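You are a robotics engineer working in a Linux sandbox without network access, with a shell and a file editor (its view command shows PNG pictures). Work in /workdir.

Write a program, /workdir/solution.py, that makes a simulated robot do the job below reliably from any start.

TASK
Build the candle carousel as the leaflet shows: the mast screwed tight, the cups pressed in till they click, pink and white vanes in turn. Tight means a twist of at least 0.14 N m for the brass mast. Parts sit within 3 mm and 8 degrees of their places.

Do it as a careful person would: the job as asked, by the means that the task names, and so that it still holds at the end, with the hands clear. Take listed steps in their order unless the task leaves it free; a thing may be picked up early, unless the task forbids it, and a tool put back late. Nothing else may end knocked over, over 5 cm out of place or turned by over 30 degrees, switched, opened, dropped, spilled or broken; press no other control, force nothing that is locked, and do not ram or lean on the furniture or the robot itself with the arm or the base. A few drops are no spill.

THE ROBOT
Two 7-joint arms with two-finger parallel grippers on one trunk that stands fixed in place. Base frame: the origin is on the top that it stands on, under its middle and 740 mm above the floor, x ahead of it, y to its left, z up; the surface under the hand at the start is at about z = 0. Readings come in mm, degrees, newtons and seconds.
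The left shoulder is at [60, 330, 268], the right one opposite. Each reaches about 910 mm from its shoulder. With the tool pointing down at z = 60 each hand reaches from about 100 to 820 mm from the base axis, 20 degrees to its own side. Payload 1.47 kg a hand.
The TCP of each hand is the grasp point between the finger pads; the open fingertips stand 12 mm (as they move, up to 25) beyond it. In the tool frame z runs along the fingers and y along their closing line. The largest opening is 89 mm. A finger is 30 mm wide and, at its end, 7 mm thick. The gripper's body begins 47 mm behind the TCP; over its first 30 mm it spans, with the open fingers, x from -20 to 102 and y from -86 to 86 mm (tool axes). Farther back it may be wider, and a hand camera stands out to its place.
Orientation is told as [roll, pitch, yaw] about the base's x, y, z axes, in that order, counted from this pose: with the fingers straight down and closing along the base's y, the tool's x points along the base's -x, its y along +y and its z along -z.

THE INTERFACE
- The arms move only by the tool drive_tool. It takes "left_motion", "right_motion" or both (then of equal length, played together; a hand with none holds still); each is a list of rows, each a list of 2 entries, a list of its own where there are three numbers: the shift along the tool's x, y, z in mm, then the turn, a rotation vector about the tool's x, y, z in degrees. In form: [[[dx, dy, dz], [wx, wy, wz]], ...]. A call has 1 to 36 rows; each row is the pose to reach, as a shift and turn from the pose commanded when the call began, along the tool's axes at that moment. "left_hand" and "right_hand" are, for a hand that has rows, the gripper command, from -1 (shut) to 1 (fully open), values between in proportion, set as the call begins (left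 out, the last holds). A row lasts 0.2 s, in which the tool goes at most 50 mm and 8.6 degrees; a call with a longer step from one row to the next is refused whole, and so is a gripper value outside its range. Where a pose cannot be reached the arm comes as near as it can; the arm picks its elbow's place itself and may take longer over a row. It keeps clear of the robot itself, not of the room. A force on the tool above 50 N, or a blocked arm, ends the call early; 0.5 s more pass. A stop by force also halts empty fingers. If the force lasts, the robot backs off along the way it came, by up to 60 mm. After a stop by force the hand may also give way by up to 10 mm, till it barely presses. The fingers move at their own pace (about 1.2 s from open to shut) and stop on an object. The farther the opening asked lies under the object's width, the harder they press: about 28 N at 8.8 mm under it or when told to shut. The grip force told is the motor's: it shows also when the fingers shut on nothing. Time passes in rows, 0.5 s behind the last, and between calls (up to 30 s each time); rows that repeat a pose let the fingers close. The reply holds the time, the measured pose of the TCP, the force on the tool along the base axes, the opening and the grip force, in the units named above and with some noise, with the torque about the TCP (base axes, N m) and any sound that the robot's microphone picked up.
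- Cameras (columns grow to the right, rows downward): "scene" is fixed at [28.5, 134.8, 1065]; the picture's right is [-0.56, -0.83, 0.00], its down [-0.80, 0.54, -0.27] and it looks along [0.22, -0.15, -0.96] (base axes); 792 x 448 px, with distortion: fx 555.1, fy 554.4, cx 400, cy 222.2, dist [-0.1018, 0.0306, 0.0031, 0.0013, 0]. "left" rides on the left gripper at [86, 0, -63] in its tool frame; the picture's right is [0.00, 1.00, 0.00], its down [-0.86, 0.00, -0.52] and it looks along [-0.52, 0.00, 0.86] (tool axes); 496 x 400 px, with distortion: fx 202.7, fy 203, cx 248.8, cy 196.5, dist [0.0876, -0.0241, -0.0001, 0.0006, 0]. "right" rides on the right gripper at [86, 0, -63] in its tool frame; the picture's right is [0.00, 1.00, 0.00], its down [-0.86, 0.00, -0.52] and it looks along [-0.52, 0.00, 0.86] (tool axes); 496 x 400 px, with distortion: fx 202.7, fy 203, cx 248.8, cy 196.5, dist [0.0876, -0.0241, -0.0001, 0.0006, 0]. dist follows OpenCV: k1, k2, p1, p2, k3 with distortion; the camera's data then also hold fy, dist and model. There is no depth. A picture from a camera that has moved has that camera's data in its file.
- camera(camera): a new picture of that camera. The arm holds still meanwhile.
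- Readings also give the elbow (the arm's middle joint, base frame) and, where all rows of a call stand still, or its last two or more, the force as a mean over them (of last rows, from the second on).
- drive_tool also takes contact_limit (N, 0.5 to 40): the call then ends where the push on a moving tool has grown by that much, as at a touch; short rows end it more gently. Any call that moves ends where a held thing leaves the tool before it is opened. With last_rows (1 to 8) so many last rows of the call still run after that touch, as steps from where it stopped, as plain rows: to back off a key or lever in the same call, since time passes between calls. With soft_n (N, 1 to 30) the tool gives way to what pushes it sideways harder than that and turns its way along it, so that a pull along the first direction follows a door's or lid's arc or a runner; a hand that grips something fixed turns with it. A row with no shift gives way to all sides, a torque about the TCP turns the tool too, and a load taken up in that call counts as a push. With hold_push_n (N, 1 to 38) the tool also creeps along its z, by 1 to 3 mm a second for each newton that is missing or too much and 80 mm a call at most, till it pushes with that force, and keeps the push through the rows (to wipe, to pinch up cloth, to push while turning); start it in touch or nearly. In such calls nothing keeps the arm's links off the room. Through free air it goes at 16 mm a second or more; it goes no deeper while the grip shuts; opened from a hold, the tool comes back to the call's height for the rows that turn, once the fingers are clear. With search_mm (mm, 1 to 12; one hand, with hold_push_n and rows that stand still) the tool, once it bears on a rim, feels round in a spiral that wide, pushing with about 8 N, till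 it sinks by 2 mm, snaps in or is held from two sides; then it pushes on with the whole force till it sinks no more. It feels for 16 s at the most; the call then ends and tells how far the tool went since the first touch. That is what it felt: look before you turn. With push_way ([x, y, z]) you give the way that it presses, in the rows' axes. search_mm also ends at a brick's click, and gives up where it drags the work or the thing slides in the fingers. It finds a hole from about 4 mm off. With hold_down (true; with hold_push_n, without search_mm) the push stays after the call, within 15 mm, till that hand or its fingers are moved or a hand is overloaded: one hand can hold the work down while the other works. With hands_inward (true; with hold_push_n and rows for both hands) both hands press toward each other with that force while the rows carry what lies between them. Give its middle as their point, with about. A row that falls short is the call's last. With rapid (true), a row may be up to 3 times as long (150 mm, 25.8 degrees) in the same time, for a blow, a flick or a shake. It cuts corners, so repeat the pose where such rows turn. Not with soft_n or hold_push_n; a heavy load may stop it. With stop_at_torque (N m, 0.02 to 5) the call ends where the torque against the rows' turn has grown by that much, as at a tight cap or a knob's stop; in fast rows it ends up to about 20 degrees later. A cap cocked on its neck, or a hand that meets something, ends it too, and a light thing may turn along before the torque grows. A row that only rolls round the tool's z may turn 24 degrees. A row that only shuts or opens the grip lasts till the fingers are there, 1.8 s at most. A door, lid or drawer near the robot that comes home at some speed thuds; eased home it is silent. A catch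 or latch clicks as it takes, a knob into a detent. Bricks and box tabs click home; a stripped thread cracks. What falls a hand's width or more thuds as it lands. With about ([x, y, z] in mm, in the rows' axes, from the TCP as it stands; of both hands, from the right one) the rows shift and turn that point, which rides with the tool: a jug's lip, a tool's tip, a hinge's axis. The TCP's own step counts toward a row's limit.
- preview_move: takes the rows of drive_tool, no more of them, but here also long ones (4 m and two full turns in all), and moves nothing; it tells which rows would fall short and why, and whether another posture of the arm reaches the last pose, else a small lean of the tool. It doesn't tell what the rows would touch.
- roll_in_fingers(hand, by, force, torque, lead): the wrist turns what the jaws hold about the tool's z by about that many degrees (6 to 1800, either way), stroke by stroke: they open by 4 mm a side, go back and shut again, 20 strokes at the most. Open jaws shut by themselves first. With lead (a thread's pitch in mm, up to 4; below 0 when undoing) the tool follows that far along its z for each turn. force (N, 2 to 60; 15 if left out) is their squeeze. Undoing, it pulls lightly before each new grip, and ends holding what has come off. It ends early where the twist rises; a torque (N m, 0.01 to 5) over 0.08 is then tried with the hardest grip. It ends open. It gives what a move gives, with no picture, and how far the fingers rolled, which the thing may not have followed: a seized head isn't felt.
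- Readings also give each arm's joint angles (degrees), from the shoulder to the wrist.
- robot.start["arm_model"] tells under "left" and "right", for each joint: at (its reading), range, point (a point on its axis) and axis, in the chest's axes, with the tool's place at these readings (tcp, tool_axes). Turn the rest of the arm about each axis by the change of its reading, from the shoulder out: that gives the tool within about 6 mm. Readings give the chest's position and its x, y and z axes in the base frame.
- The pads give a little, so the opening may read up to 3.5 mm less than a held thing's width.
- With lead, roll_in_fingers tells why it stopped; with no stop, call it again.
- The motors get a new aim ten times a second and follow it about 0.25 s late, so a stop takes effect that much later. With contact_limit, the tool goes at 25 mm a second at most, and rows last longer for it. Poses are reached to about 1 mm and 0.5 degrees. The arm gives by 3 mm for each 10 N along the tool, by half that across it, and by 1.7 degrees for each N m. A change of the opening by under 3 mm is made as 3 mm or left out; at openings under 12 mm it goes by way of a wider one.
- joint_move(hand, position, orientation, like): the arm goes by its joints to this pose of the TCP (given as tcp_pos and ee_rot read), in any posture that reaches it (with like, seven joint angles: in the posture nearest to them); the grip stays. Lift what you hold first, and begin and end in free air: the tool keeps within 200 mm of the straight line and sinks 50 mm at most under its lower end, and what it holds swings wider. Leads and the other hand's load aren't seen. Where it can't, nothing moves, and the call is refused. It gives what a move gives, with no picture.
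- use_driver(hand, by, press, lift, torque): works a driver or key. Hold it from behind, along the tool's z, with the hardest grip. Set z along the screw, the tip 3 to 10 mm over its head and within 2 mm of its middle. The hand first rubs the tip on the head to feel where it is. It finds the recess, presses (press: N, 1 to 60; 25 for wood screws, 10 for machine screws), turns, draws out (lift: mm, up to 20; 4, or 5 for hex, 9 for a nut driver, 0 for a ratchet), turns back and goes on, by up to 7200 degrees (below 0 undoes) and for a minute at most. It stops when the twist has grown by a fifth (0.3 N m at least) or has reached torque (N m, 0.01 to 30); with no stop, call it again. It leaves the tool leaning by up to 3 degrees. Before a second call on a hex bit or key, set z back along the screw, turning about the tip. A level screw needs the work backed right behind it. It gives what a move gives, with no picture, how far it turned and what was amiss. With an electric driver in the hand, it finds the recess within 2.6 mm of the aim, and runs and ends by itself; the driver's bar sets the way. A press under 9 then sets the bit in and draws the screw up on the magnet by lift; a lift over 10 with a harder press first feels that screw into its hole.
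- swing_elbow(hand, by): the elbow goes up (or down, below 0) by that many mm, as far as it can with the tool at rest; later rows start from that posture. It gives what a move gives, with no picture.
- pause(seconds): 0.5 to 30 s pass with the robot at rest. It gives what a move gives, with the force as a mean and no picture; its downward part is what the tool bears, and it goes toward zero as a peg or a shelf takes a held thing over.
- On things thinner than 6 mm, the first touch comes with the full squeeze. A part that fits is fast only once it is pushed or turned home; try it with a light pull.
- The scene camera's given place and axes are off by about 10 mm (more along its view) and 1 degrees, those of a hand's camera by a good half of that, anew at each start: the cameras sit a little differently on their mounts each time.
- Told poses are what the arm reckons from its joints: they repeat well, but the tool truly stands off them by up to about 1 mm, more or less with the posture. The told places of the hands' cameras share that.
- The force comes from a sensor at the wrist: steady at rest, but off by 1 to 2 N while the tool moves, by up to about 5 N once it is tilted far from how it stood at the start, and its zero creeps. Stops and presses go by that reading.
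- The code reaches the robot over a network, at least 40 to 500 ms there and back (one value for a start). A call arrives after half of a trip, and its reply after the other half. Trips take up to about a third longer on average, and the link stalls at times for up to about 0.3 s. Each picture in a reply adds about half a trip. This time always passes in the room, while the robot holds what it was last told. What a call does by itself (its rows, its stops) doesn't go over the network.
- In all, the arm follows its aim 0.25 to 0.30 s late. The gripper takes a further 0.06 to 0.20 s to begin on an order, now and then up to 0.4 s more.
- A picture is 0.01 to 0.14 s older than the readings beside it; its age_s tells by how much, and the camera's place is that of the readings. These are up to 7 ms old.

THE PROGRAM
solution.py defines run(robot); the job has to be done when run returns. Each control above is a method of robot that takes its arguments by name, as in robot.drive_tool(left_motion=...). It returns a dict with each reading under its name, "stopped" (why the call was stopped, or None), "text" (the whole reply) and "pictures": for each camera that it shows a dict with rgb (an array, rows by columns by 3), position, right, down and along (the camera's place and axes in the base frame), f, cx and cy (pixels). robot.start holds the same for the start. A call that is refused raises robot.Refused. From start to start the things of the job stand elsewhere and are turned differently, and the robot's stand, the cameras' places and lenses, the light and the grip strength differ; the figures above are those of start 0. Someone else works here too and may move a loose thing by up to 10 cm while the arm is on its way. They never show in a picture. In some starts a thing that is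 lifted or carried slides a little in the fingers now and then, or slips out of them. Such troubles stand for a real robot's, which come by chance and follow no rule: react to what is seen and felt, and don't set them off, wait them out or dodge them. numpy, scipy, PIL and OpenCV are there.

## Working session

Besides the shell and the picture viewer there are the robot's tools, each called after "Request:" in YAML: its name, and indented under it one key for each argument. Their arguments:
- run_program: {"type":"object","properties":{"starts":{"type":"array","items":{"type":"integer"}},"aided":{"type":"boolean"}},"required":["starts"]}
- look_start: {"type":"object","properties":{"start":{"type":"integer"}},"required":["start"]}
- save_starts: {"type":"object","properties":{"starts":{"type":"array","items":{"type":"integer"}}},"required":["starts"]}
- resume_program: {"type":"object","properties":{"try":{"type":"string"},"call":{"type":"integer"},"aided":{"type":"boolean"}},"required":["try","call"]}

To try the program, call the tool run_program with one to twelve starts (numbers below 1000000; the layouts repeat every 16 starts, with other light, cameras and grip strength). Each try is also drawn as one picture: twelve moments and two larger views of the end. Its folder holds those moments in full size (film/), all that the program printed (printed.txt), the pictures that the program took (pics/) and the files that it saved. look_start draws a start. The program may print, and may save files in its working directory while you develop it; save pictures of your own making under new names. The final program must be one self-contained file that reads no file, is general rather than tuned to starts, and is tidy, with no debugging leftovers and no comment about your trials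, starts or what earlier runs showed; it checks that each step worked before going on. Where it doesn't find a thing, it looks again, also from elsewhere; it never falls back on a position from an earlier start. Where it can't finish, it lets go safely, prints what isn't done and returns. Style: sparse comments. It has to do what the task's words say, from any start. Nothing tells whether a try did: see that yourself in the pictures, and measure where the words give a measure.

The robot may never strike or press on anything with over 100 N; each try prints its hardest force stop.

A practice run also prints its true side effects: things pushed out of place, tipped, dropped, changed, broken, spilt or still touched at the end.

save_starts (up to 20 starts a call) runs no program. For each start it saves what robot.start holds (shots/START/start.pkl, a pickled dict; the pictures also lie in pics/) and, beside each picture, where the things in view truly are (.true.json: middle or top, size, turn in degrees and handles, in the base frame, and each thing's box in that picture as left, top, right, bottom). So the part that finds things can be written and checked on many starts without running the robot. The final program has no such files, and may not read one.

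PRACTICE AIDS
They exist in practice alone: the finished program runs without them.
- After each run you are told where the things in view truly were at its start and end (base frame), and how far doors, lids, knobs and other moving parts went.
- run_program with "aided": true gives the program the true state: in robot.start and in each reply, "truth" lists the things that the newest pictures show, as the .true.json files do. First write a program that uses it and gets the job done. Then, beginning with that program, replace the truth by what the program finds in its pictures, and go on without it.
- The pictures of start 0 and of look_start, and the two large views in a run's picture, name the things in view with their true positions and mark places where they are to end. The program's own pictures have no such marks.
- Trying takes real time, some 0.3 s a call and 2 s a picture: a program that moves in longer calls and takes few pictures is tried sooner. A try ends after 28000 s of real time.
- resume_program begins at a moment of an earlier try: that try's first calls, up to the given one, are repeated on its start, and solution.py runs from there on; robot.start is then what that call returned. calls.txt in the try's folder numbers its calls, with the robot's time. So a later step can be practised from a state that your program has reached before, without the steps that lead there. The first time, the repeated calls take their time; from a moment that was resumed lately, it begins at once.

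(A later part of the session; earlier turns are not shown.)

```bash
cd /workdir && wc -l src/*.py && cat src/70_build.py
```

```text
  125 src/00_geom.py
   94 src/10_kin.py
  178 src/20_shapes.py
  296 src/30_vision.py
  188 src/35_find.py
   81 src/40_room.py
  357 src/50_arm.py
  185 src/60_plan.py
  497 src/70_build.py
 2001 total


# ---------------------------------------------------------------- building

OFFSETS = np.stack(np.meshgrid(*[np.arange(-6, 6.1, 0.25)] * 2, [0.0], indexing="ij"), -1)[:, :, 0]
PATIENCE = 7


def in_place(kind, off):
    """Whether a part that is this far off its seat counts as seated."""
    turn = apart(off, pose())[1] if kind in VANES else angle_between(off[:3, 2], EZ)
    return norm(off[:2, 3]) < 3 and abs(off[2, 3]) < (5.5 if kind == "mast" else 2.5) and turn < 8


class Builder:
    def __init__(self, robot):
        self.link, self.room = Link(robot), Room()
        self.arms = [Arm(self.link, self.room, hand) for hand in HANDS]
        self.arms[0].partner, self.arms[1].partner = self.arms[::-1]
        self.surveys, self.tight, self.shun = 0, False, []

    # ---- knowing where things are

    def only(self, kind):
        things = self.room.of_kind(kind)
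        if not things:
            self.room.stale = True
            raise Trouble(f"the {kind} is not found")
        return things[0]

    def nearest_arm(self, point):
        return min(self.arms, key=lambda arm: abs(norm((point - arm.chain.shoulder)[:2]) - 330))

    def survey(self):
        """Looks over the whole table and finds all that is not yet mounted."""
        room, views = self.room, []
        for arm in self.arms:
            arm.partner.park()
            arm.set_gap(OPEN)
            for T in arm.lookouts(self.surveys):
                with contextlib.suppress(Trouble):
                    arm.travel(T)
                    views.append(arm.look())
        if not self.surveys:
            self.calibrate(views)
        room.things = [t for t in room.things if t.host or t.kind == "base"]
        for thing in room.of_kind("base") + room.of_kind("hub"):
            self.track(thing, views, 2000 * (thing.kind == "base"))
        doubtful = []
        for kind, count in COUNTS.items():
            missing = count - len(room.of_kind(kind))
            found = find(kind, views, room.things, missing) if missing else []
            sure = [t for t in found[:missing] if t.quality > SURE + 0.08]
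            room.things += sure
            doubtful += found[len(sure):][:3 * (missing - len(sure))]
        self.surveys += 1
        posts = [np.zeros(3)] + [arm.chain.shoulder for arm in self.arms]
        room.map_clutter(views, posts)
        for guess in doubtful:
            if len(room.of_kind(guess.kind)) < COUNTS[guess.kind] and not guess.shape.flat:
                close = self.nearest_arm(guess.centre).inspect(guess.centre, 3)
                thing = seek(guess.kind, close or views, guess.centre, room.things)
                if thing.quality > SURE and not any(thing.clashes(t) for t in room.things):
                    room.things.append(thing)
                    room.map_clutter(views, posts)
        for thing in room.loose(*ROUND, *VANES):
            with contextlib.suppress(Trouble):
                self.adopt(thing)
        self.room.stale = False

    def calibrate(self, views):
        """Finds how the cameras sit on the hands, from the base and the trays."""
        things = []
        for kind in FLAT:
            things += find(kind, views, things, 1)[:1]
        for reaches in ((9, 6, 4, 3), (4, 3, 2)):
            fit(things, views, STANDING, reaches=reaches, eyes=[arm.eye for arm in self.arms])
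            things = [t for t in things if t.quality > SURE]

    def adopt(self, thing):
        """Counts a part as mounted if it is found in a seat."""
        for host, seat in self.seats(thing.kind):
            off = inv(host.T @ seat) @ thing.T
            if in_place(thing.kind, off) and off[2, 3] < (4.5 if thing.kind == "mast" else 1.5):
                thing.host, thing.seat = host, inv(host.T) @ thing.T

    def track(self, thing, views, within=0):
        """Finds a thing again, with all that it carries; tells whether it was found."""
        others, carried = [t for t in self.room.things if t is not thing], self.room.carried_by(thing)
        close, period = best_views(views, thing.centre) or views, thing.shape.period or 360
        loose = FREE if thing.host is None else HANGING if thing.kind == "hub" else STANDING
        marked = thing.kind in ("base", "hub") and sum(t.kind in VANES + ("cup",) for t in carried) < len(thing.shape.marks)
        tries = [Thing(thing.kind, thing.T @ pose(R=rot(EZ, turn))) for turn in (range(0, period, 15) if marked else [0])]
        for trial in tries:
            settle(trial, close, others, (9, 5, 3, 2), loose)
        best = max(tries, key=lambda t: t.quality + 0.02 * (t is tries[0]))
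        if best.quality < SURE and within:
            found = find(thing.kind, views, [t for t in others if t.host is None], 1, thing.centre, within)
            best = max([best] + found, key=lambda t: t.quality)
        if best.quality < SURE - 0.1:
            return False
        close = best_views(views, best.centre)
        if thing.kind in ("base", "hub") and not marked and (within or norm(best.centre - thing.centre) > 4):
            period = 4

        def mismatch(T):
            wrong = [misfit(Thing(t.kind, T @ inv(thing.T) @ t.T), close) for t in carried if t.kind not in ("mast", "deck", "hub")]
            return sum(wrong) + apart(T, thing.T)[1] / 400
        self.room.move(thing, min((best.T @ pose(R=rot(EZ, turn)) for turn in range(0, 360, period)), key=mismatch))
        thing.quality = best.quality
        return True

    def study_grip(self, arm, view):
        """Sees how the load has slid between the pads; what one view leaves open is taken to be downward."""
        thing, closing = arm.held, arm.tool[:3, 1]
        way = np.cross(closing, thing.centre - view.camera[:3, 3]) * [1, 1, 6]
        axes = frame(way - closing * np.dot(way, closing), closing)
        best = max(0.2, support(thing, [view]) - 0.03)
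        for loose in ((FIXED, FIXED, 3, FIXED, FIXED, FIXED), (3, FIXED, 3, FIXED, 5, FIXED)):
            trial = Thing(thing.kind, thing.T)
            fit([trial], [view], loose, axes, reaches=(8, 5, 3, 2))
            if trial.quality > best:
                thing.T, best = trial.T, trial.quality + 0.12
        arm.grip = inv(thing.T) @ arm.tool

    # ---- where things belong

    def seats(self, kind):
        """The free seats for a part of this kind: the thing that has each, and the pose in its frame."""
        host = self.only("hub" if kind in VANES else "base")
        if kind in VANES:
            seats = [(host, pose(SLOT_RADIUS * heading(a) + HUB_FACE * EZ, rot(EZ, a))) for a in range(0, 360, 60)]
            for vane in self.room.carried_by(host):
                seats = [(h, s) for h, s in seats if round(apart(s, vane.seat)[1] / 60) % 2 == (vane.kind != kind)]
        elif kind == "candle":
            seats = [(cup, pose(CUP_FLOOR * EZ)) for cup in self.room.of_kind("cup") if cup.host]
        elif kind == "cup":
            seats = [(host, pose(HOLE_RADIUS * heading(a) + (BASE_TOP - CUP_SHOULDER) * EZ)) for a in (0, 90, 180, 270)]
        else:
            seats = [(host, pose(EZ * (BASE_TOP + {"mast": 0, "deck": BOSS_TOP, "hub": MAST_TOP - HUB_BORE}[kind])))]
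        return [(h, s) for h, s in seats if not any(t.host is h and apart(s, t.seat)[0] < 5 for t in self.room.of_kind(kind))]

    def plan(self, thing):
        seats = self.seats(thing.kind)
        turns = [0] if thing.kind in VANES else range(0, 360, 15 if len(seats) == 1 else 30)
        return Plan(self.arms, thing, [levelled(h.T @ s) @ pose(R=rot(EZ, turn)) for h, s in seats for turn in turns])

    def on_top(self, thing):
        """Whether it can be lifted without another loose part."""
        others = [t for t in self.room.loose(*ROUND, *VANES) if t is not thing]
        pts = apply(thing.T, thing.shape.points)
        return all(clearance(others, pts + h * EZ, 5).min() > 0 for h in (6, 9, 12, 16, 20, 25, 30))

    # ---- taking

    def fetch(self, kinds):
        """Picks up a part of one of these kinds, the first kind if it can."""
        wanted = [k for k in kinds if self.mounted(k) < COUNTS[k]]
        things = sorted(self.room.loose(*wanted), key=lambda t: (not self.on_top(t), kinds.index(t.kind), -t.centre[2] // 5))
        for thing in things:
            pick = self.plan(thing).best_pick(self.shun)
            if pick:
                pick.arm.set_gap(OPEN)
                views = pick.arm.inspect(thing.centre) or pick.arm.partner.inspect(thing.centre)
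                self.confirm(thing, views)
                pick = self.plan(thing).best_pick(self.shun)
                if pick:
                    self.shun.append((pick.arm, pick.grasp.family))
                    self.take(thing, pick, views)
                    return pick.arm
        self.room.stale = True
        raise Trouble(f"no {kinds[0]} is found where it can be taken")

    def confirm(self, thing, views):
        before = thing.centre
        if not (views and self.track(thing, views)) or norm(thing.centre - before) > 12:
            self.room.stale = True
            raise Trouble(f"the {thing.kind} is not where it was")

    def take(self, thing, pick, views):
        arm, grasp = pick.arm, pick.grasp
        arm.partner.park()
        arm.set_gap(grasp.opening)
        arm.travel(backed(pick.tool, 60), pick.posture)
        view = arm.look()
        self.confirm(thing, [view] + views)
        if misfit(thing, [view.behind(self.room.things, thing)]) > 0.6:
            self.room.stale = True
            raise Trouble(f"the {thing.kind} has been moved")
        goal = thing.T @ grasp.T
        self.room.stale = True
        arm.steer(backed(goal, 30), goal[:3, 2])
        if arm.move(goal, 5, contact_limit=4) and apart(arm.tool, goal)[0] > 3:
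            raise Trouble(f"the fingers met something beside the {thing.kind}")
        self.close(arm, thing, grasp)
        arm.shift(25 * EZ, 5)
        arm.shift(45 * EZ, 15)
        self.room.stale = False
        self.study_grip(arm, arm.look())

    def close(self, arm, thing, grasp):
        """Shuts the fingers; the pads square the thing up and centre it."""
        arm.drive([STILL] * 3, 0)
        if not grasp.width - min(3.5, 0.6 * grasp.width) < arm.gap < grasp.width + 3:
            raise Trouble(f"the fingers did not close on the {thing.kind}")
        off = inv(thing.T @ grasp.T) @ arm.tool
        arm.held, arm.grasp = thing, grasp
        arm.grip = grasp.T @ pose(off[:3, 3] * [1, 0, 1], rot(EY, rotvec(off[:3, :3])[1]))

    def pass_over(self, giver, plan, second):
        taker, thing = giver.partner, giver.held
        give, take = plan.meeting(giver, second)
        taker.park()
        giver.travel(give.tool, give.posture)
        self.study_grip(giver, giver.look())
        taker.set_gap(second.opening)
        taker.travel(backed(thing.T @ second.T, 110), take.posture)
        taker.move(backed(thing.T @ second.T, 50), 20)
        seen = Thing(thing.kind, thing.T)
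        fit([seen], [giver.look(), taker.look()], reaches=(8, 5, 3, 2))
        if seen.quality > 0.3 and apart(seen.T, thing.T)[0] < 8:
            thing.T, giver.grip = seen.T, inv(seen.T) @ giver.tool
        goal = thing.T @ second.T
        taker.steer(backed(goal, 25), goal[:3, 2])
        if taker.move(goal, 5, contact_limit=4) and apart(taker.tool, goal)[0] > 3:
            raise Trouble("the hands touched")
        self.close(taker, thing, second)
        giver.held = None
        giver.set_gap(giver.grasp.opening)
        giver.withdraw(40, 8)
        giver.withdraw(70, 25)
        self.study_grip(taker, taker.look())
        giver.park()
        return taker

    # ---- putting

    def put(self, arm, choice):
        thing, fitting = arm.held, FITTINGS[arm.held.kind]
        host, seat = min(self.seats(thing.kind), key=lambda pair: apart(pair[0].T @ pair[1], choice.goal)[0])
        seat = seat @ pose(R=rot(EZ, bearing(choice.goal[:3, 0]) - bearing((host.T @ seat)[:3, 0])))
        arm.partner.park()
        arm.travel(shifted(choice.tool, (fitting.entry + 45) * EZ), choice.posture)
        self.insert(arm, host, seat)
        self.drive_home(arm, host.T @ seat)
        arm.held = None
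        thing.T, thing.host, thing.seat = host.T @ seat, host, seat
        if thing.kind == "mast" and arm.tool[2, 2] < -0.99:
            self.run_down(arm)
        arm.set_gap(arm.grasp.width + fitting.release)
        arm.withdraw(20, 5)
        arm.withdraw(30, 15)
        self.check(arm, thing)

    def insert(self, arm, host, seat):
        """Tries the likeliest spot for the hole; each miss rules that spot out."""
        thing, fitting = arm.held, FITTINGS[arm.held.kind]
        tip, spread = thing.shape.low[2] * EZ, (OFFSETS ** 2).sum(2)
        odds, views = np.exp(-spread / 1.6) + 0.05 * np.exp(-spread / 10), []
        for attempt in range(-1, 12):
            views.append(arm.look())
            self.study_grip(arm, views[-1])
            self.locate(arm, host, views)
            goal = levelled(host.T @ seat)
            spot = OFFSETS.reshape(-1, 3)[ndimage.gaussian_filter(odds, 2.5 * fitting.play).argmax()]
            if attempt < 0:
                arm.move(goal @ pose((fitting.entry + 20) * EZ) @ arm.grip, 12)
                continue
            arm.steer(goal @ pose(spot + (fitting.entry + 4) * EZ) @ arm.grip, -EZ, 4)
            if self.sink(arm, goal[2, 3]):
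                return
            miss = apply(inv(goal) @ thing.T, tip) - OFFSETS
            odds *= 1 - 0.92 * np.exp(-((miss[..., :2] / fitting.play) ** 4).sum(2))
            arm.shift((goal[2, 3] + fitting.entry + 18 - thing.T[2, 3]) * EZ, 4)
            views.clear()
        raise Trouble(f"the {thing.kind} does not go in")

    def sink(self, arm, level):
        """Lowers the load till it touches; tells whether it went in."""
        thing, fitting = arm.held, FITTINGS[arm.held.kind]
        for _ in range(4):
            left = thing.T[2, 3] - level
            if 35 < left < fitting.entry - 20:
                arm.shift((20 - left) * EZ, 5, contact_limit=6)
            elif arm.shift(-min(left + 3, 32) * EZ, 1.5, contact_limit=3) or left < 29:
                left = thing.T[2, 3] - level
                if left < fitting.left or not fitting.coax:
                    break
                arm.press(fitting.coax, 4)
                if thing.T[2, 3] - level > left - 2.5:
                    break
        return thing.T[2, 3] - level < fitting.left

    def drive_home(self, arm, goal):
        thing = arm.held
        push = FITTINGS[thing.kind].push
        if push:
            heard = arm.press(push)["text"]
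            if thing.kind == "cup" and "snap" not in heard:
                heard = arm.press(push + 8, 8)["text"]
                if "snap" not in heard and thing.T[2, 3] > goal[2, 3] + 1:
                    raise Trouble("the cup does not click")
            arm.ease()

    def locate(self, arm, host, views):
        """Finds the thing that has the seat in these views; else looks for it from higher up and breaks off."""
        before = host.T
        if self.track(host, views) and apart(before, host.T)[0] < 10:
            return
        arm.get_clear()
        base = self.only("base")
        views = arm.inspect(base.centre, 3, 380)
        if views and self.track(base, views, 170) and host is not base:
            self.track(host, views)
        raise Trouble("the carousel is not where it was")

    def verify(self, things, views):
        """Takes a part that is not seen in its seat off the list of those mounted."""
        for thing in things:
            seen = Thing(thing.kind, thing.T)
            settle(seen, views, [t for t in self.room.things if t is not thing])
            if seen.quality < 0.25 or not in_place(thing.kind, inv(thing.T) @ seen.T):
                gone = [thing] + self.room.carried_by(thing)
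                self.room.things = [t for t in self.room.things if t not in gone]
                self.room.stale, self.tight = True, self.tight and thing.kind != "mast"
                raise Trouble(f"the {thing.kind} is not seen in its place")

    def check(self, arm, thing):
        arm.set_gap(max(arm.gap, 30))
        views = arm.inspect(thing.centre)
        if views:
            self.track(thing.host, views)
            if thing.kind == "hub":
                self.track(thing, views)
            self.verify([thing], views)

    def lay_down(self, arm):
        """Sets the load on a free spot of the mat; a round part is stood up if it can be."""
        thing, room = arm.held, self.room
        arm.partner.park()
        solids, cells = arm.obstacles(), GRID[::8, ::8][room.mat[::8, ::8]]
        free = np.minimum(clearance(solids, cells, 64), room.SPREADS[(room.tops[tuple(cell_of(cells).T)][:, 1:] == 0).sum(1)])
        posts = np.minimum(clearance(room.trunk + [a.column for a in self.arms], cells, 150), 150)
        spots = cells[np.argsort(np.linalg.norm(cells - [330, 0, 0], axis=1) - 8 * free - 4 * posts)[:6]]
        turns = [tool_down(0, pitch) @ arm.grip[:3, :3].T for pitch in (0, -25, 25, -45)] + [np.eye(3)] * (thing.kind in ROUND)
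        choices = []
        for spot, R, yaw in itertools.product(spots, turns, range(0, 360, 45)):
            T = pose(spot, rot(EZ, yaw) @ R) @ pose(-thing.shape.centre)
            T = shifted(T, -apply(T, thing.shape.points)[:, 2].min() * EZ)
            if arm.slack(solids, T @ arm.grip, arm.grasp.opening) > 0:
                fall = 0 if thing.kind in ROUND and T[2, 2] > 0.999 else apply(T, thing.shape.centre)[2]
                choices.append(Choice(fall / 3 + norm(spot - spots[0]) / 100, T @ arm.grip))
        choice = next(arm.reachable(choices, lambda T: shifted(T, 100 * EZ), solids), None)
        if choice is None:
            raise Trouble(f"there is no room to lay the {thing.kind} down")
        arm.travel(shifted(choice.tool, 50 * EZ), choice.posture)
        arm.shift(-54 * EZ, 3, contact_limit=3)
        arm.held, self.room.stale = None, True
        arm.set_gap(arm.grasp.opening + 6)
        arm.withdraw(60, 10)

    # ---- the mast

    def run_down(self, arm):
        """Spins the mast down its thread with the fingertips."""
        for _ in range(4):
            reply = arm.act("roll_in_fingers", hand=arm.hand, by=1800, force=12, torque=0.035, lead=1.0)
            arm.aim = arm.tool
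            if "stopped" in reply["text"]:
                break

    def reach_mast(self, grips, opening):
        """Brings a hand round the mounted mast in one of these grips."""
        mast, choices = self.only("mast"), []
        for arm in self.arms:
            solids, found = arm.scenery(), []
            for grip in grips:
                T, turned_on = mast.T @ grip, mast.T @ pose(R=rot(EZ, -30)) @ grip
                slack = arm.least_slack(solids, [T, turned_on, backed(T, 30), backed(T, 60), backed(turned_on, 60)], opening)
                if slack > 0:
                    found.append(Choice(max(6 - slack, 0), T, goal=inv(pose(mast.T[:3, 3])) @ T))
            choices += itertools.islice(arm.reachable(found, lambda T: backed(T, 90), solids), 1)
        if not choices:
            raise Trouble("no hand gets at the mast")
        choice = min(choices, key=lambda c: c.cost)
        arm = choice.arm
        arm.partner.park()
        arm.set_gap(opening)
        arm.travel(backed(choice.tool, 75), choice.posture)
        self.locate(arm, mast.host, [arm.look()])
        goal = pose(mast.T[:3, 3]) @ choice.goal
        arm.steer(backed(goal, 50), goal[:3, 2])
        if arm.move(goal, 5, contact_limit=5):
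            raise Trouble("the fingers met the mast")
        return arm, goal

    def twist(self):
        """Takes the mast by its wide foot and turns it; tells whether the twist is there."""
        centre = np.array([-2.0, 0, 13])
        turns = [tool_down(yaw, -38) for yaw in range(0, 360, 15)]
        arm, goal = self.reach_mast([pose(25 * EZ - R @ centre, R) for R in turns], 40)
        for _ in range(6):
            arm.move(goal, 5, contact_limit=5)
            arm.drive([STILL] * 3, 0)
            if abs(arm.gap - 24) > 3:
                raise Trouble("the fingers did not close on the foot of the mast")
            down = -arm.tool[2, :3]
            arm.press(10)
            reply = arm.drive([[[0, 0, 0], (down * a).tolist()] for a in range(1, 31)], hold_push_n=10, push_way=down.tolist(),
                              about=centre.tolist(), stop_at_torque=0.22)
            arm.aim = arm.tool
            arm.set_gap(40)
            tight = "torque grew" in (reply["stopped"] or "")
            if tight:
                break
        arm.withdraw(75, 15)
        return tight

    def tighten(self):
        self.tight = self.twist()
        if not self.tight:
            arm, _ = self.reach_mast([g.T for g in grasps("mast") if g.width == 8], 24)
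            self.run_down(arm)
            arm.withdraw(60, 10)
            raise Trouble("the mast is not tight yet")

    # ---- the whole job

    def mount(self, *kinds):
        arm = next((a for a in self.arms if a.held), None) or self.fetch(kinds)
        for _ in range(3):
            plan = self.plan(arm.held)
            choice = arm.grasp.final and plan.put(arm, arm.grip, arm.grasp.width)
            if choice:
                self.put(arm, choice)
                self.shun.clear()
                return
            second = plan.onward(arm, arm.grasp)[1]
            if second is None:
                break
            arm = self.pass_over(arm, plan, second)
        kind = arm.held.kind
        self.lay_down(arm)
        raise Trouble(f"the {kind} has to be taken afresh")

    def mounted(self, kind):
        return sum(t.host is not None for t in self.room.of_kind(kind))

    def steps_left(self):
        """The leaflet's steps that are still to do, in their order."""
        steps = [(f"mount a {kind}", functools.partial(self.mount, kind))
                 for kind in ("mast", "deck", "cup", "candle", "hub") for _ in range(COUNTS[kind] - self.mounted(kind))]
        if not self.tight:
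            steps.insert(1 - self.mounted("mast"), ("tighten the mast", self.tighten))
        vanes = sorted((k, kind) for kind in VANES for k in range(self.mounted(kind), COUNTS[kind]))
        return steps + [(f"mount a {kind}", functools.partial(self.mount, kind, *set(VANES) - {kind})) for _, kind in vanes]

    def step(self):
        if self.room.stale and not any(arm.held for arm in self.arms):
            self.survey()
        if self.steps_left():
            self.steps_left()[0][1]()

    def recover(self, let_go):
        """Gets the hands away from the work, and lays a load down if told to."""
        for arm in sorted(self.arms, key=lambda arm: arm.held is not None):
            with contextlib.suppress(Trouble):
                arm.get_clear()
                if arm.held and let_go:
                    self.lay_down(arm)
        self.room.stale |= let_go

    def rise(self):
        for arm in self.arms:
            arm.move(raised(arm.tool, 380))

    def build(self):
        self.rise()
        setbacks = collections.Counter()
        while self.steps_left() and max(setbacks.values(), default=0) < PATIENCE:
            stage = len(self.steps_left())
            try:
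                self.step()
            except Trouble as trouble:
                print(f"Setback: {trouble}.")
                setbacks[stage] += 1
                self.recover(let_go=setbacks[stage] % 3 == 0)
        self.recover(let_go=True)
        for arm in self.arms:
            with contextlib.suppress(Trouble):
                arm.park()
        left = [name for name, _ in self.steps_left()]
        print("Not done: " + ", ".join(left) + "." if left else "The carousel is built.")


def run(robot):
    Builder(robot).build()
```

```bash
cd /workdir && cat src/50_arm.py
```

```text
# ---------------------------------------------------------------- moving

OPEN = 88.8
STILL = [[0, 0, 0], [0, 0, 0]]
LINK_RADII = (58, 58, 58, 64, 54, 52, 52, 52, 62, 46)
SHYNESS = 65  # how far the robot keeps one arm from the other
HEIGHTS = (0, 140, 200, 270, 340, 400, 470, 540)
Choice = collections.namedtuple("Choice", "cost tool grasp goal arm posture", defaults=(None,) * 4)


class Trouble(Exception):
    """A step did not work out."""


class Refusal(Trouble):
    """The robot did not take an order."""


class Link:
    """The robot, and its newest readings."""

    def __init__(self, robot):
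        self.robot, self.now = robot, robot.start

    def call(self, name, **options):
        try:
            reply = getattr(self.robot, name)(**options)
        except self.robot.Refused as refusal:
            raise Refusal(f"{name} was refused: {refusal}") from refusal
        if "left_tcp_pos" in reply:
            self.now = reply
        return reply


class Arm:
    def __init__(self, link, room, hand):
        self.link, self.room, self.hand = link, room, hand
        self.side = 1 if hand == "left" else -1
        self.chain, self.eye = Chain(link.now, hand), Eye()
        foot = pose(self.chain.shoulder * [1, 1, 0])
        self.column = Solid(Shape([turned([(82, 0), (82, 330)])]), foot)
        self.girth = Solid(Shape([turned([(82, 90), (130, 170), (130, 330)])]), foot)
        self.aim, self.opening, self.partner, self.parked = self.tool, OPEN, None, False
        self.held, self.grasp, self.grip, self.barred = None, None, None, []
        view = View(link.now["pictures"][hand], self.eye, self.tool, self.gap)
        fit([], [view], reaches=(30, 30, 15, 8, 4, 2), eyes=[self.eye])
        self.mount = inv(self.tool) @ view.camera
        self.body = hand_body(self.mount)
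        self.cloud = functools.lru_cache(maxsize=None)(self.make_cloud)
        self.berth = pose([330, self.side * 650, 420], tool_down(self.side * 190))
        self.home = self.chain.postures([pose([390, self.side * 230, 420], tool_down(180))])[0][0]
        self.resting = self.solids(self.berth, OPEN, self.chain.postures([self.berth])[0][0], SHYNESS)

    @property
    def tool(self):
        return tcp_of(self.link.now, self.hand)

    @property
    def posture(self):
        return np.array(self.link.now[self.hand + "_joint angles"], float)

    @property
    def gap(self):
        return self.link.now[self.hand + "_finger_gap"]

    @property
    def meant(self):
        """The pose last aimed at, unless the tool has left it."""
        distance, angle = apart(self.aim, self.tool)
        return self.aim if distance < 3 and angle < 2 else self.tool

    @property
    def commanded(self):
        """An estimate of the pose from which the robot counts the next rows."""
        return blend(self.meant, self.tool, 0.5)

    def look(self):
        return View(self.link.call("camera", camera=self.hand)["pictures"][self.hand], self.eye, self.tool, self.gap)

    # ---- keeping clear

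    def make_cloud(self, gap):
        """Points on the hand, and how much room each needs."""
        parts = [shape.points for shape in fingers(gap) + (self.body,)]
        return np.concatenate(parts), np.repeat([1.0, 3.0, 5.0], [len(p) for p in parts])

    def joints(self, q):
        """Centres of the balls that stand for the links."""
        T, places, axes = (a[0] for a in self.chain.forward(q))
        forearm = axes[4] * np.dot(axes[4], places[3] - places[4])
        return np.array([places[0] + s * (places[2] - places[0]) for s in (0.4, 0.7, 1)] + [places[3]]
                        + [places[4] + s * forearm for s in (0.9, 0.67, 0.45, 0.22, 0)] + [apply(T, [0, 0, -235])])

    def hand_solids(self, T, gap):
        return [Solid(shape, T) for shape in fingers(round(gap)) + (self.body,)]

    def solids(self, T, gap, q, extra=0):
        links = [Solid(ball(r + extra), pose(c)) for r, c in zip(LINK_RADII, self.joints(q))]
        return self.hand_solids(T, gap) + [self.column, self.girth] + links

    def obstacles(self, skip=(), partner=None):
        other = self.partner
        things = [t for t in self.room.things if t is not self.held and t not in skip]
        if partner is None:
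            partner = other.solids(other.tool, other.gap, other.posture, SHYNESS * other.parked)
        return things + self.room.trunk + partner

    def scenery(self, skip=()):
        """What is in the way once the other arm is parked."""
        return self.obstacles(skip, self.partner.resting)

    def slack(self, solids, T, gap, q=None, laden=False):
        """The least room that the hand, the links and the load have to spare."""
        pts, need = self.cloud(round(gap))
        spare = [self.room.clearance(solids + [self.column], apply(T, pts), 20) - need]
        spare += [np.dot(apart(T, barred), [1, 1.5]) - 10 for barred in self.barred]
        if laden:
            spare.append(self.room.clearance(solids, apply(T @ inv(self.grip), self.held.shape.points), 16))
        if q is not None:
            spare.append(self.room.clearance(solids, self.joints(q), 88) - LINK_RADII)
        return min(s.min() for s in spare)

    def least_slack(self, solids, poses, gap):
        least = math.inf
        for T in poses:
            least = min(least, self.slack(solids, T, gap))
            if least < -1:
                break
        return least

    def passable(self, solids, poses, postures, margin, ends=(0, -1)):
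        """Whether a way keeps a fair margin, apart from near these ends."""
        def spare(k):
            return self.slack(solids, poses[k], self.gap, postures[k], self.held is not None)
        steps = np.diff(np.array(poses), axis=0)
        run = np.cumsum(np.append(0, np.linalg.norm(steps[:, :3] * [80, 80, 80, 1], axis=(1, 2))))
        need = np.min([np.full(len(run), margin)] + [spare(k) + 0.05 * np.abs(run - run[k]) for k in ends], 0) - 1.5
        return all(spare(k) > need[k] for k in np.argsort(np.arange(len(poses)) % 4, kind="stable"))

    def reachable(self, choices, onward, solids):
        """The choices that the arm reaches and can leave again by onward, the cheapest first."""
        def crowding(T):
            return 5 * ramp(norm((T[:3, 3] - self.partner.chain.shoulder)[:2]), 300, 130)
        found = [c._replace(cost=c.cost + crowding(c.tool) + self.chain.strain(q)[0], arm=self, posture=q)
                 for c, postures in zip(choices, self.chain.postures([c.tool for c in choices])) for q in postures[:2]]
        if found:
            before = np.array([c.posture for c in found])
            after, ok = self.chain.refine(np.array([onward(c.tool) for c in found]), before, steps=14, relax=0.1)
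            ok &= (np.abs(after - before).max(1) < 50) & (np.minimum(self.chain.margin(before), self.chain.margin(after)) > 5)
            found = sorted(itertools.compress(found, ok), key=lambda c: c.cost)
        return (c for c in found if (self.room.clearance(solids, self.joints(c.posture), 88) > LINK_RADII).all())

    # ---- driving

    def act(self, name, **options):
        """Makes a call and checks that the load is still in the fingers."""
        self.parked = False
        reply = self.link.call(name, **options)
        if self.held is not None:
            self.held.T = self.tool @ inv(self.grip)
            if self.gap < 0.6 * self.grasp.width - 0.2:
                lost, self.held = self.held, None
                self.room.things.remove(lost)
                self.room.stale = True
                raise Trouble(f"the {lost.kind} left the fingers")
        return reply

    def drive(self, rows, gap=None, **options):
        if gap is not None:
            options[self.hand + "_hand"] = float(np.clip(2 * gap / OPEN - 1, -1, 1))
        return self.act("drive_tool", **{self.hand + "_motion": rows}, **options)

    def move(self, goal, step=35, again=True, **options):
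        """Goes there in a straight line; tells whether a touch ended the move."""
        poses = line(self.commanded, goal, step, min(7, step))
        for first in range(0, len(poses), 35):
            part, origin = poses[first:first + 35], self.commanded
            rows = [inv(origin) @ T for T in part + part[-1:]]
            self.aim = part[-1]
            stopped = self.drive([[T[:3, 3].tolist(), rotvec(T[:3, :3]).tolist()] for T in rows], **options)["stopped"]
            if stopped:
                self.aim = self.tool
                if "contact_limit" in options and "as was asked" in stopped:
                    return True
                raise Trouble(f"the {self.hand} arm was stopped: {stopped}")
        if np.dot(apart(self.tool, goal), [1, 1.5]) < 6:
            return False
        if not again or apart(self.tool, goal)[0] > 15:
            self.barred.append(line(self.tool, goal, 8, 5)[0])
            raise Trouble(f"the {self.hand} arm fell short")
        self.aim = self.tool
        return self.move(goal, step, False, **options)

    def shift(self, d, step=35, **options):
        return self.move(shifted(self.meant, d), step, **options)

    def set_gap(self, gap):
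        self.opening = gap
        if abs(gap - self.gap) > 2.5:
            self.drive([STILL] * 2, gap)

    def press(self, force, rows=6):
        reply = self.drive([STILL] * rows, hold_push_n=force, push_way=(-self.tool[2, :3]).tolist())
        self.aim = self.tool
        return reply

    def ease(self):
        """Takes the push off the tool."""
        for _ in range(3):
            push = self.link.now[self.hand + "_wrist_force"][2]
            if push > 5:
                self.drive([[(0.3 * push * self.tool[2, :3]).tolist(), [0, 0, 0]]] * 3)
        self.aim = self.tool

    def swing(self, posture):
        """Goes there by the joints, in short legs that keep to the arc."""
        span = np.abs(posture - self.posture).max()
        self.aim = self.chain.forward(posture)[0][0]
        angles = Rotation.from_matrix(self.aim[:3, :3] @ DOWN).as_euler("xyz", degrees=True)
        if span < 55:
            try:
                self.act("joint_move", hand=self.hand, position=self.aim[:3, 3].tolist(), orientation=angles.tolist(), like=posture.tolist())
                return
            except Refusal:
                if span < 20:
                    raise
        for leg in np.linspace(self.posture, posture, max(int(span / 45) + 2, 3))[1:]:
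            self.swing(leg)

    def trace(self, corners, q):
        """Poses and postures along straight lines, or None where the arm cannot follow."""
        poses = corners[:1] + [T for a, b in zip(corners, corners[1:]) for T in line(a, b, 14, 5)]
        postures = self.chain.follow(q, poses)
        if postures is not None and self.chain.margin(postures).min() > min(self.chain.margin(q), 6) - 1:
            return poses, postures
        return None

    def climb(self, T, height):
        """The corners of a way up from that pose that ends within easy reach."""
        out = (T[:3, 3] - 200 * T[:3, 2] - self.chain.shoulder) * [1, 1, 0]
        pull = (np.clip(norm(out), 230, 560) - norm(out)) * unit(out) * (height > 200)
        if norm(pull) < 10:
            return [T, raised(T, height)]
        return [T, raised(T, min(height, 170)), shifted(raised(T, height), pull)]

    def way_out(self, solids, T, q, height=340, margin=6):
        """Corners and last posture of a free way up, with a step aside if need be."""
        start = bearing([400, self.side * 150, 0] - T[:3, 3])
        asides = [size * heading(start + turn) + lift * EZ
                  for size, lift in ((45, 30), (100, 110)) for turn in (0, 60, -60, 120, -120, 180)]
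        for aside in [np.zeros(3)] + asides:
            corners = [T] + self.climb(shifted(T, aside), height)
            way = self.trace(corners, q)
            if way and self.passable(solids, *way, margin, [0]):
                return corners, way[1][-1]
        return None

    def can_leave(self, T, q):
        return self.way_out(self.scenery(), T, q) is not None

    def travel(self, goal, posture=None):
        """Goes there through free air: straight, over the top, or else by the joints."""
        posture = self.chain.postures([goal])[0][:1] if posture is None else [posture]
        solids, lowest = self.obstacles(), min(self.tool[2, 3], goal[2, 3], 365)
        for q, margin, height in itertools.product(posture, (9, 3), [h for h in HEIGHTS if not 0 < h < lowest + 15]):
            rise, fall = self.climb(self.tool, height), self.climb(goal, height)
            halfway = self.chain.forward((self.posture + q) / 2)[0][0]
            halfway[:3, 3] = (rise[-1] + fall[-1])[:3, 3] / 2
            corners = rise + [halfway] * int(abs(q - self.posture)[6] > 100) + fall[::-1]
            way = self.trace(corners, self.posture)
            if way and np.abs(way[1][-1] - q).max() < 50 and self.passable(solids, *way, margin):
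                return self.glide(corners)
            up = height > 330 and self.way_out(solids, self.tool, self.posture, height, margin)
            down = up and self.way_out(solids, goal, q, height, margin)
            stops = down and self.detour(solids, up[1], down[1], margin)
            if stops:
                self.glide(up[0])
                with contextlib.suppress(Refusal):
                    for stop in stops:
                        self.swing(stop)
                    return self.glide(down[0][::-1])
        raise Trouble(f"the {self.hand} arm finds no free way")

    def detour(self, solids, first, last, margin):
        """Postures that lead from the first to the last, by way of open space if need be."""
        ways = [[last]]
        for k in (6, 4):
            before, after = np.append(self.home[:k], first[k:]), np.append(self.home[:k], last[k:])
            ways += [[after, last], [before, last], [before, after, last]]
        for stray in np.random.default_rng(1).normal(size=(12, 7)) * [25, 12, 10, 20, 25, 25, 25]:
            ways.append([np.clip((self.home + last) / 2 + stray, self.chain.low + 10, self.chain.high - 10), last])
        for stops in ways:
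            arc = np.concatenate([np.linspace(a, b, 24) for a, b in zip([first] + stops, stops)])
            swept = list(self.chain.forward(arc)[0])
            if all(self.passable(solids, [shifted(T, -sag * EZ) for T in swept], arc, margin) for sag in (0, 40)):
                return stops
        return None

    def glide(self, corners):
        for corner in corners:
            if np.dot(apart(self.tool, corner), [1, 1.5]) > 2.5:
                self.move(corner, 40 if self.held is None else 30)

    def steer(self, goal, way, steps=2):
        """Comes in along that way in short steps, each of which takes out half of the error."""
        for k in range(steps, -1, -1):
            self.move(shifted(goal, -2.2 * k * way), 12)

    def withdraw(self, distance, step):
        self.move(backed(self.meant, distance), step)

    def get_clear(self):
        """Draws empty fingers back, or lifts the load, till there is room around them."""
        for _ in range(6):
            if self.slack(self.obstacles(), self.tool, self.gap, laden=self.held is not None) > 11:
                break
            if self.held is None:
                self.set_gap(max(self.gap, self.opening))
            self.shift(30 * (EZ if self.held else -self.tool[:3, 2]), 5, contact_limit=12)

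    def park(self):
        if not self.parked:
            self.travel(self.berth)
            self.parked = True

    # ---- looking

    def lookouts(self, turn):
        """Tool poses for pictures of this arm's half of the table; each turn gives others."""
        lanes = np.array([630, 420, 210] if self.side > 0 else [-420, -210, 0]) + (0, -90, 70)[turn % 3]
        for x, yaw, ys in ((480, 180, lanes), (250, 70, lanes[::-1])):
            for y in ys:
                R = tool_down(self.side * (yaw + (0, 50, 25)[turn % 3]) + (y - self.side * 330) / 8, 15)
                yield pose([x, y, 360] - R @ self.mount[:3, 3], R)

    def inspect(self, point, count=2, distance=190):
        """Pictures of that place from a few sides."""
        self.partner.park()
        solids, views, taken = self.obstacles(), [], []
        choices = []
        for far, pitch, yaw in itertools.product((0, 55, 130), (0, -22), range(0, 360, 30)):
            T = pose(point, tool_down(yaw, pitch)) @ pose(-self.mount[:3, 3] - (distance + far) * self.mount[:3, 2])
            if self.slack(solids, T, self.gap, laden=self.held is not None) > 10:
                choices.append(Choice(far / 25 - pitch / 11, T))
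        choices = list(self.reachable(choices, lambda T: shifted(T, 60 * EZ), solids))
        for _ in range(count + 3):
            choices = [c for c in choices if all(apart(c.tool, T)[1] > 55 for T in taken)]
            if choices and len(views) < count:
                choice = min(choices, key=lambda c: c.cost + np.abs(c.posture - self.posture).max() / 60)
                taken.append(choice.tool)
                if self.can_leave(choice.tool, choice.posture):
                    with contextlib.suppress(Trouble):
                        self.travel(choice.tool, choice.posture)
                        views.append(self.look())
        return views
```

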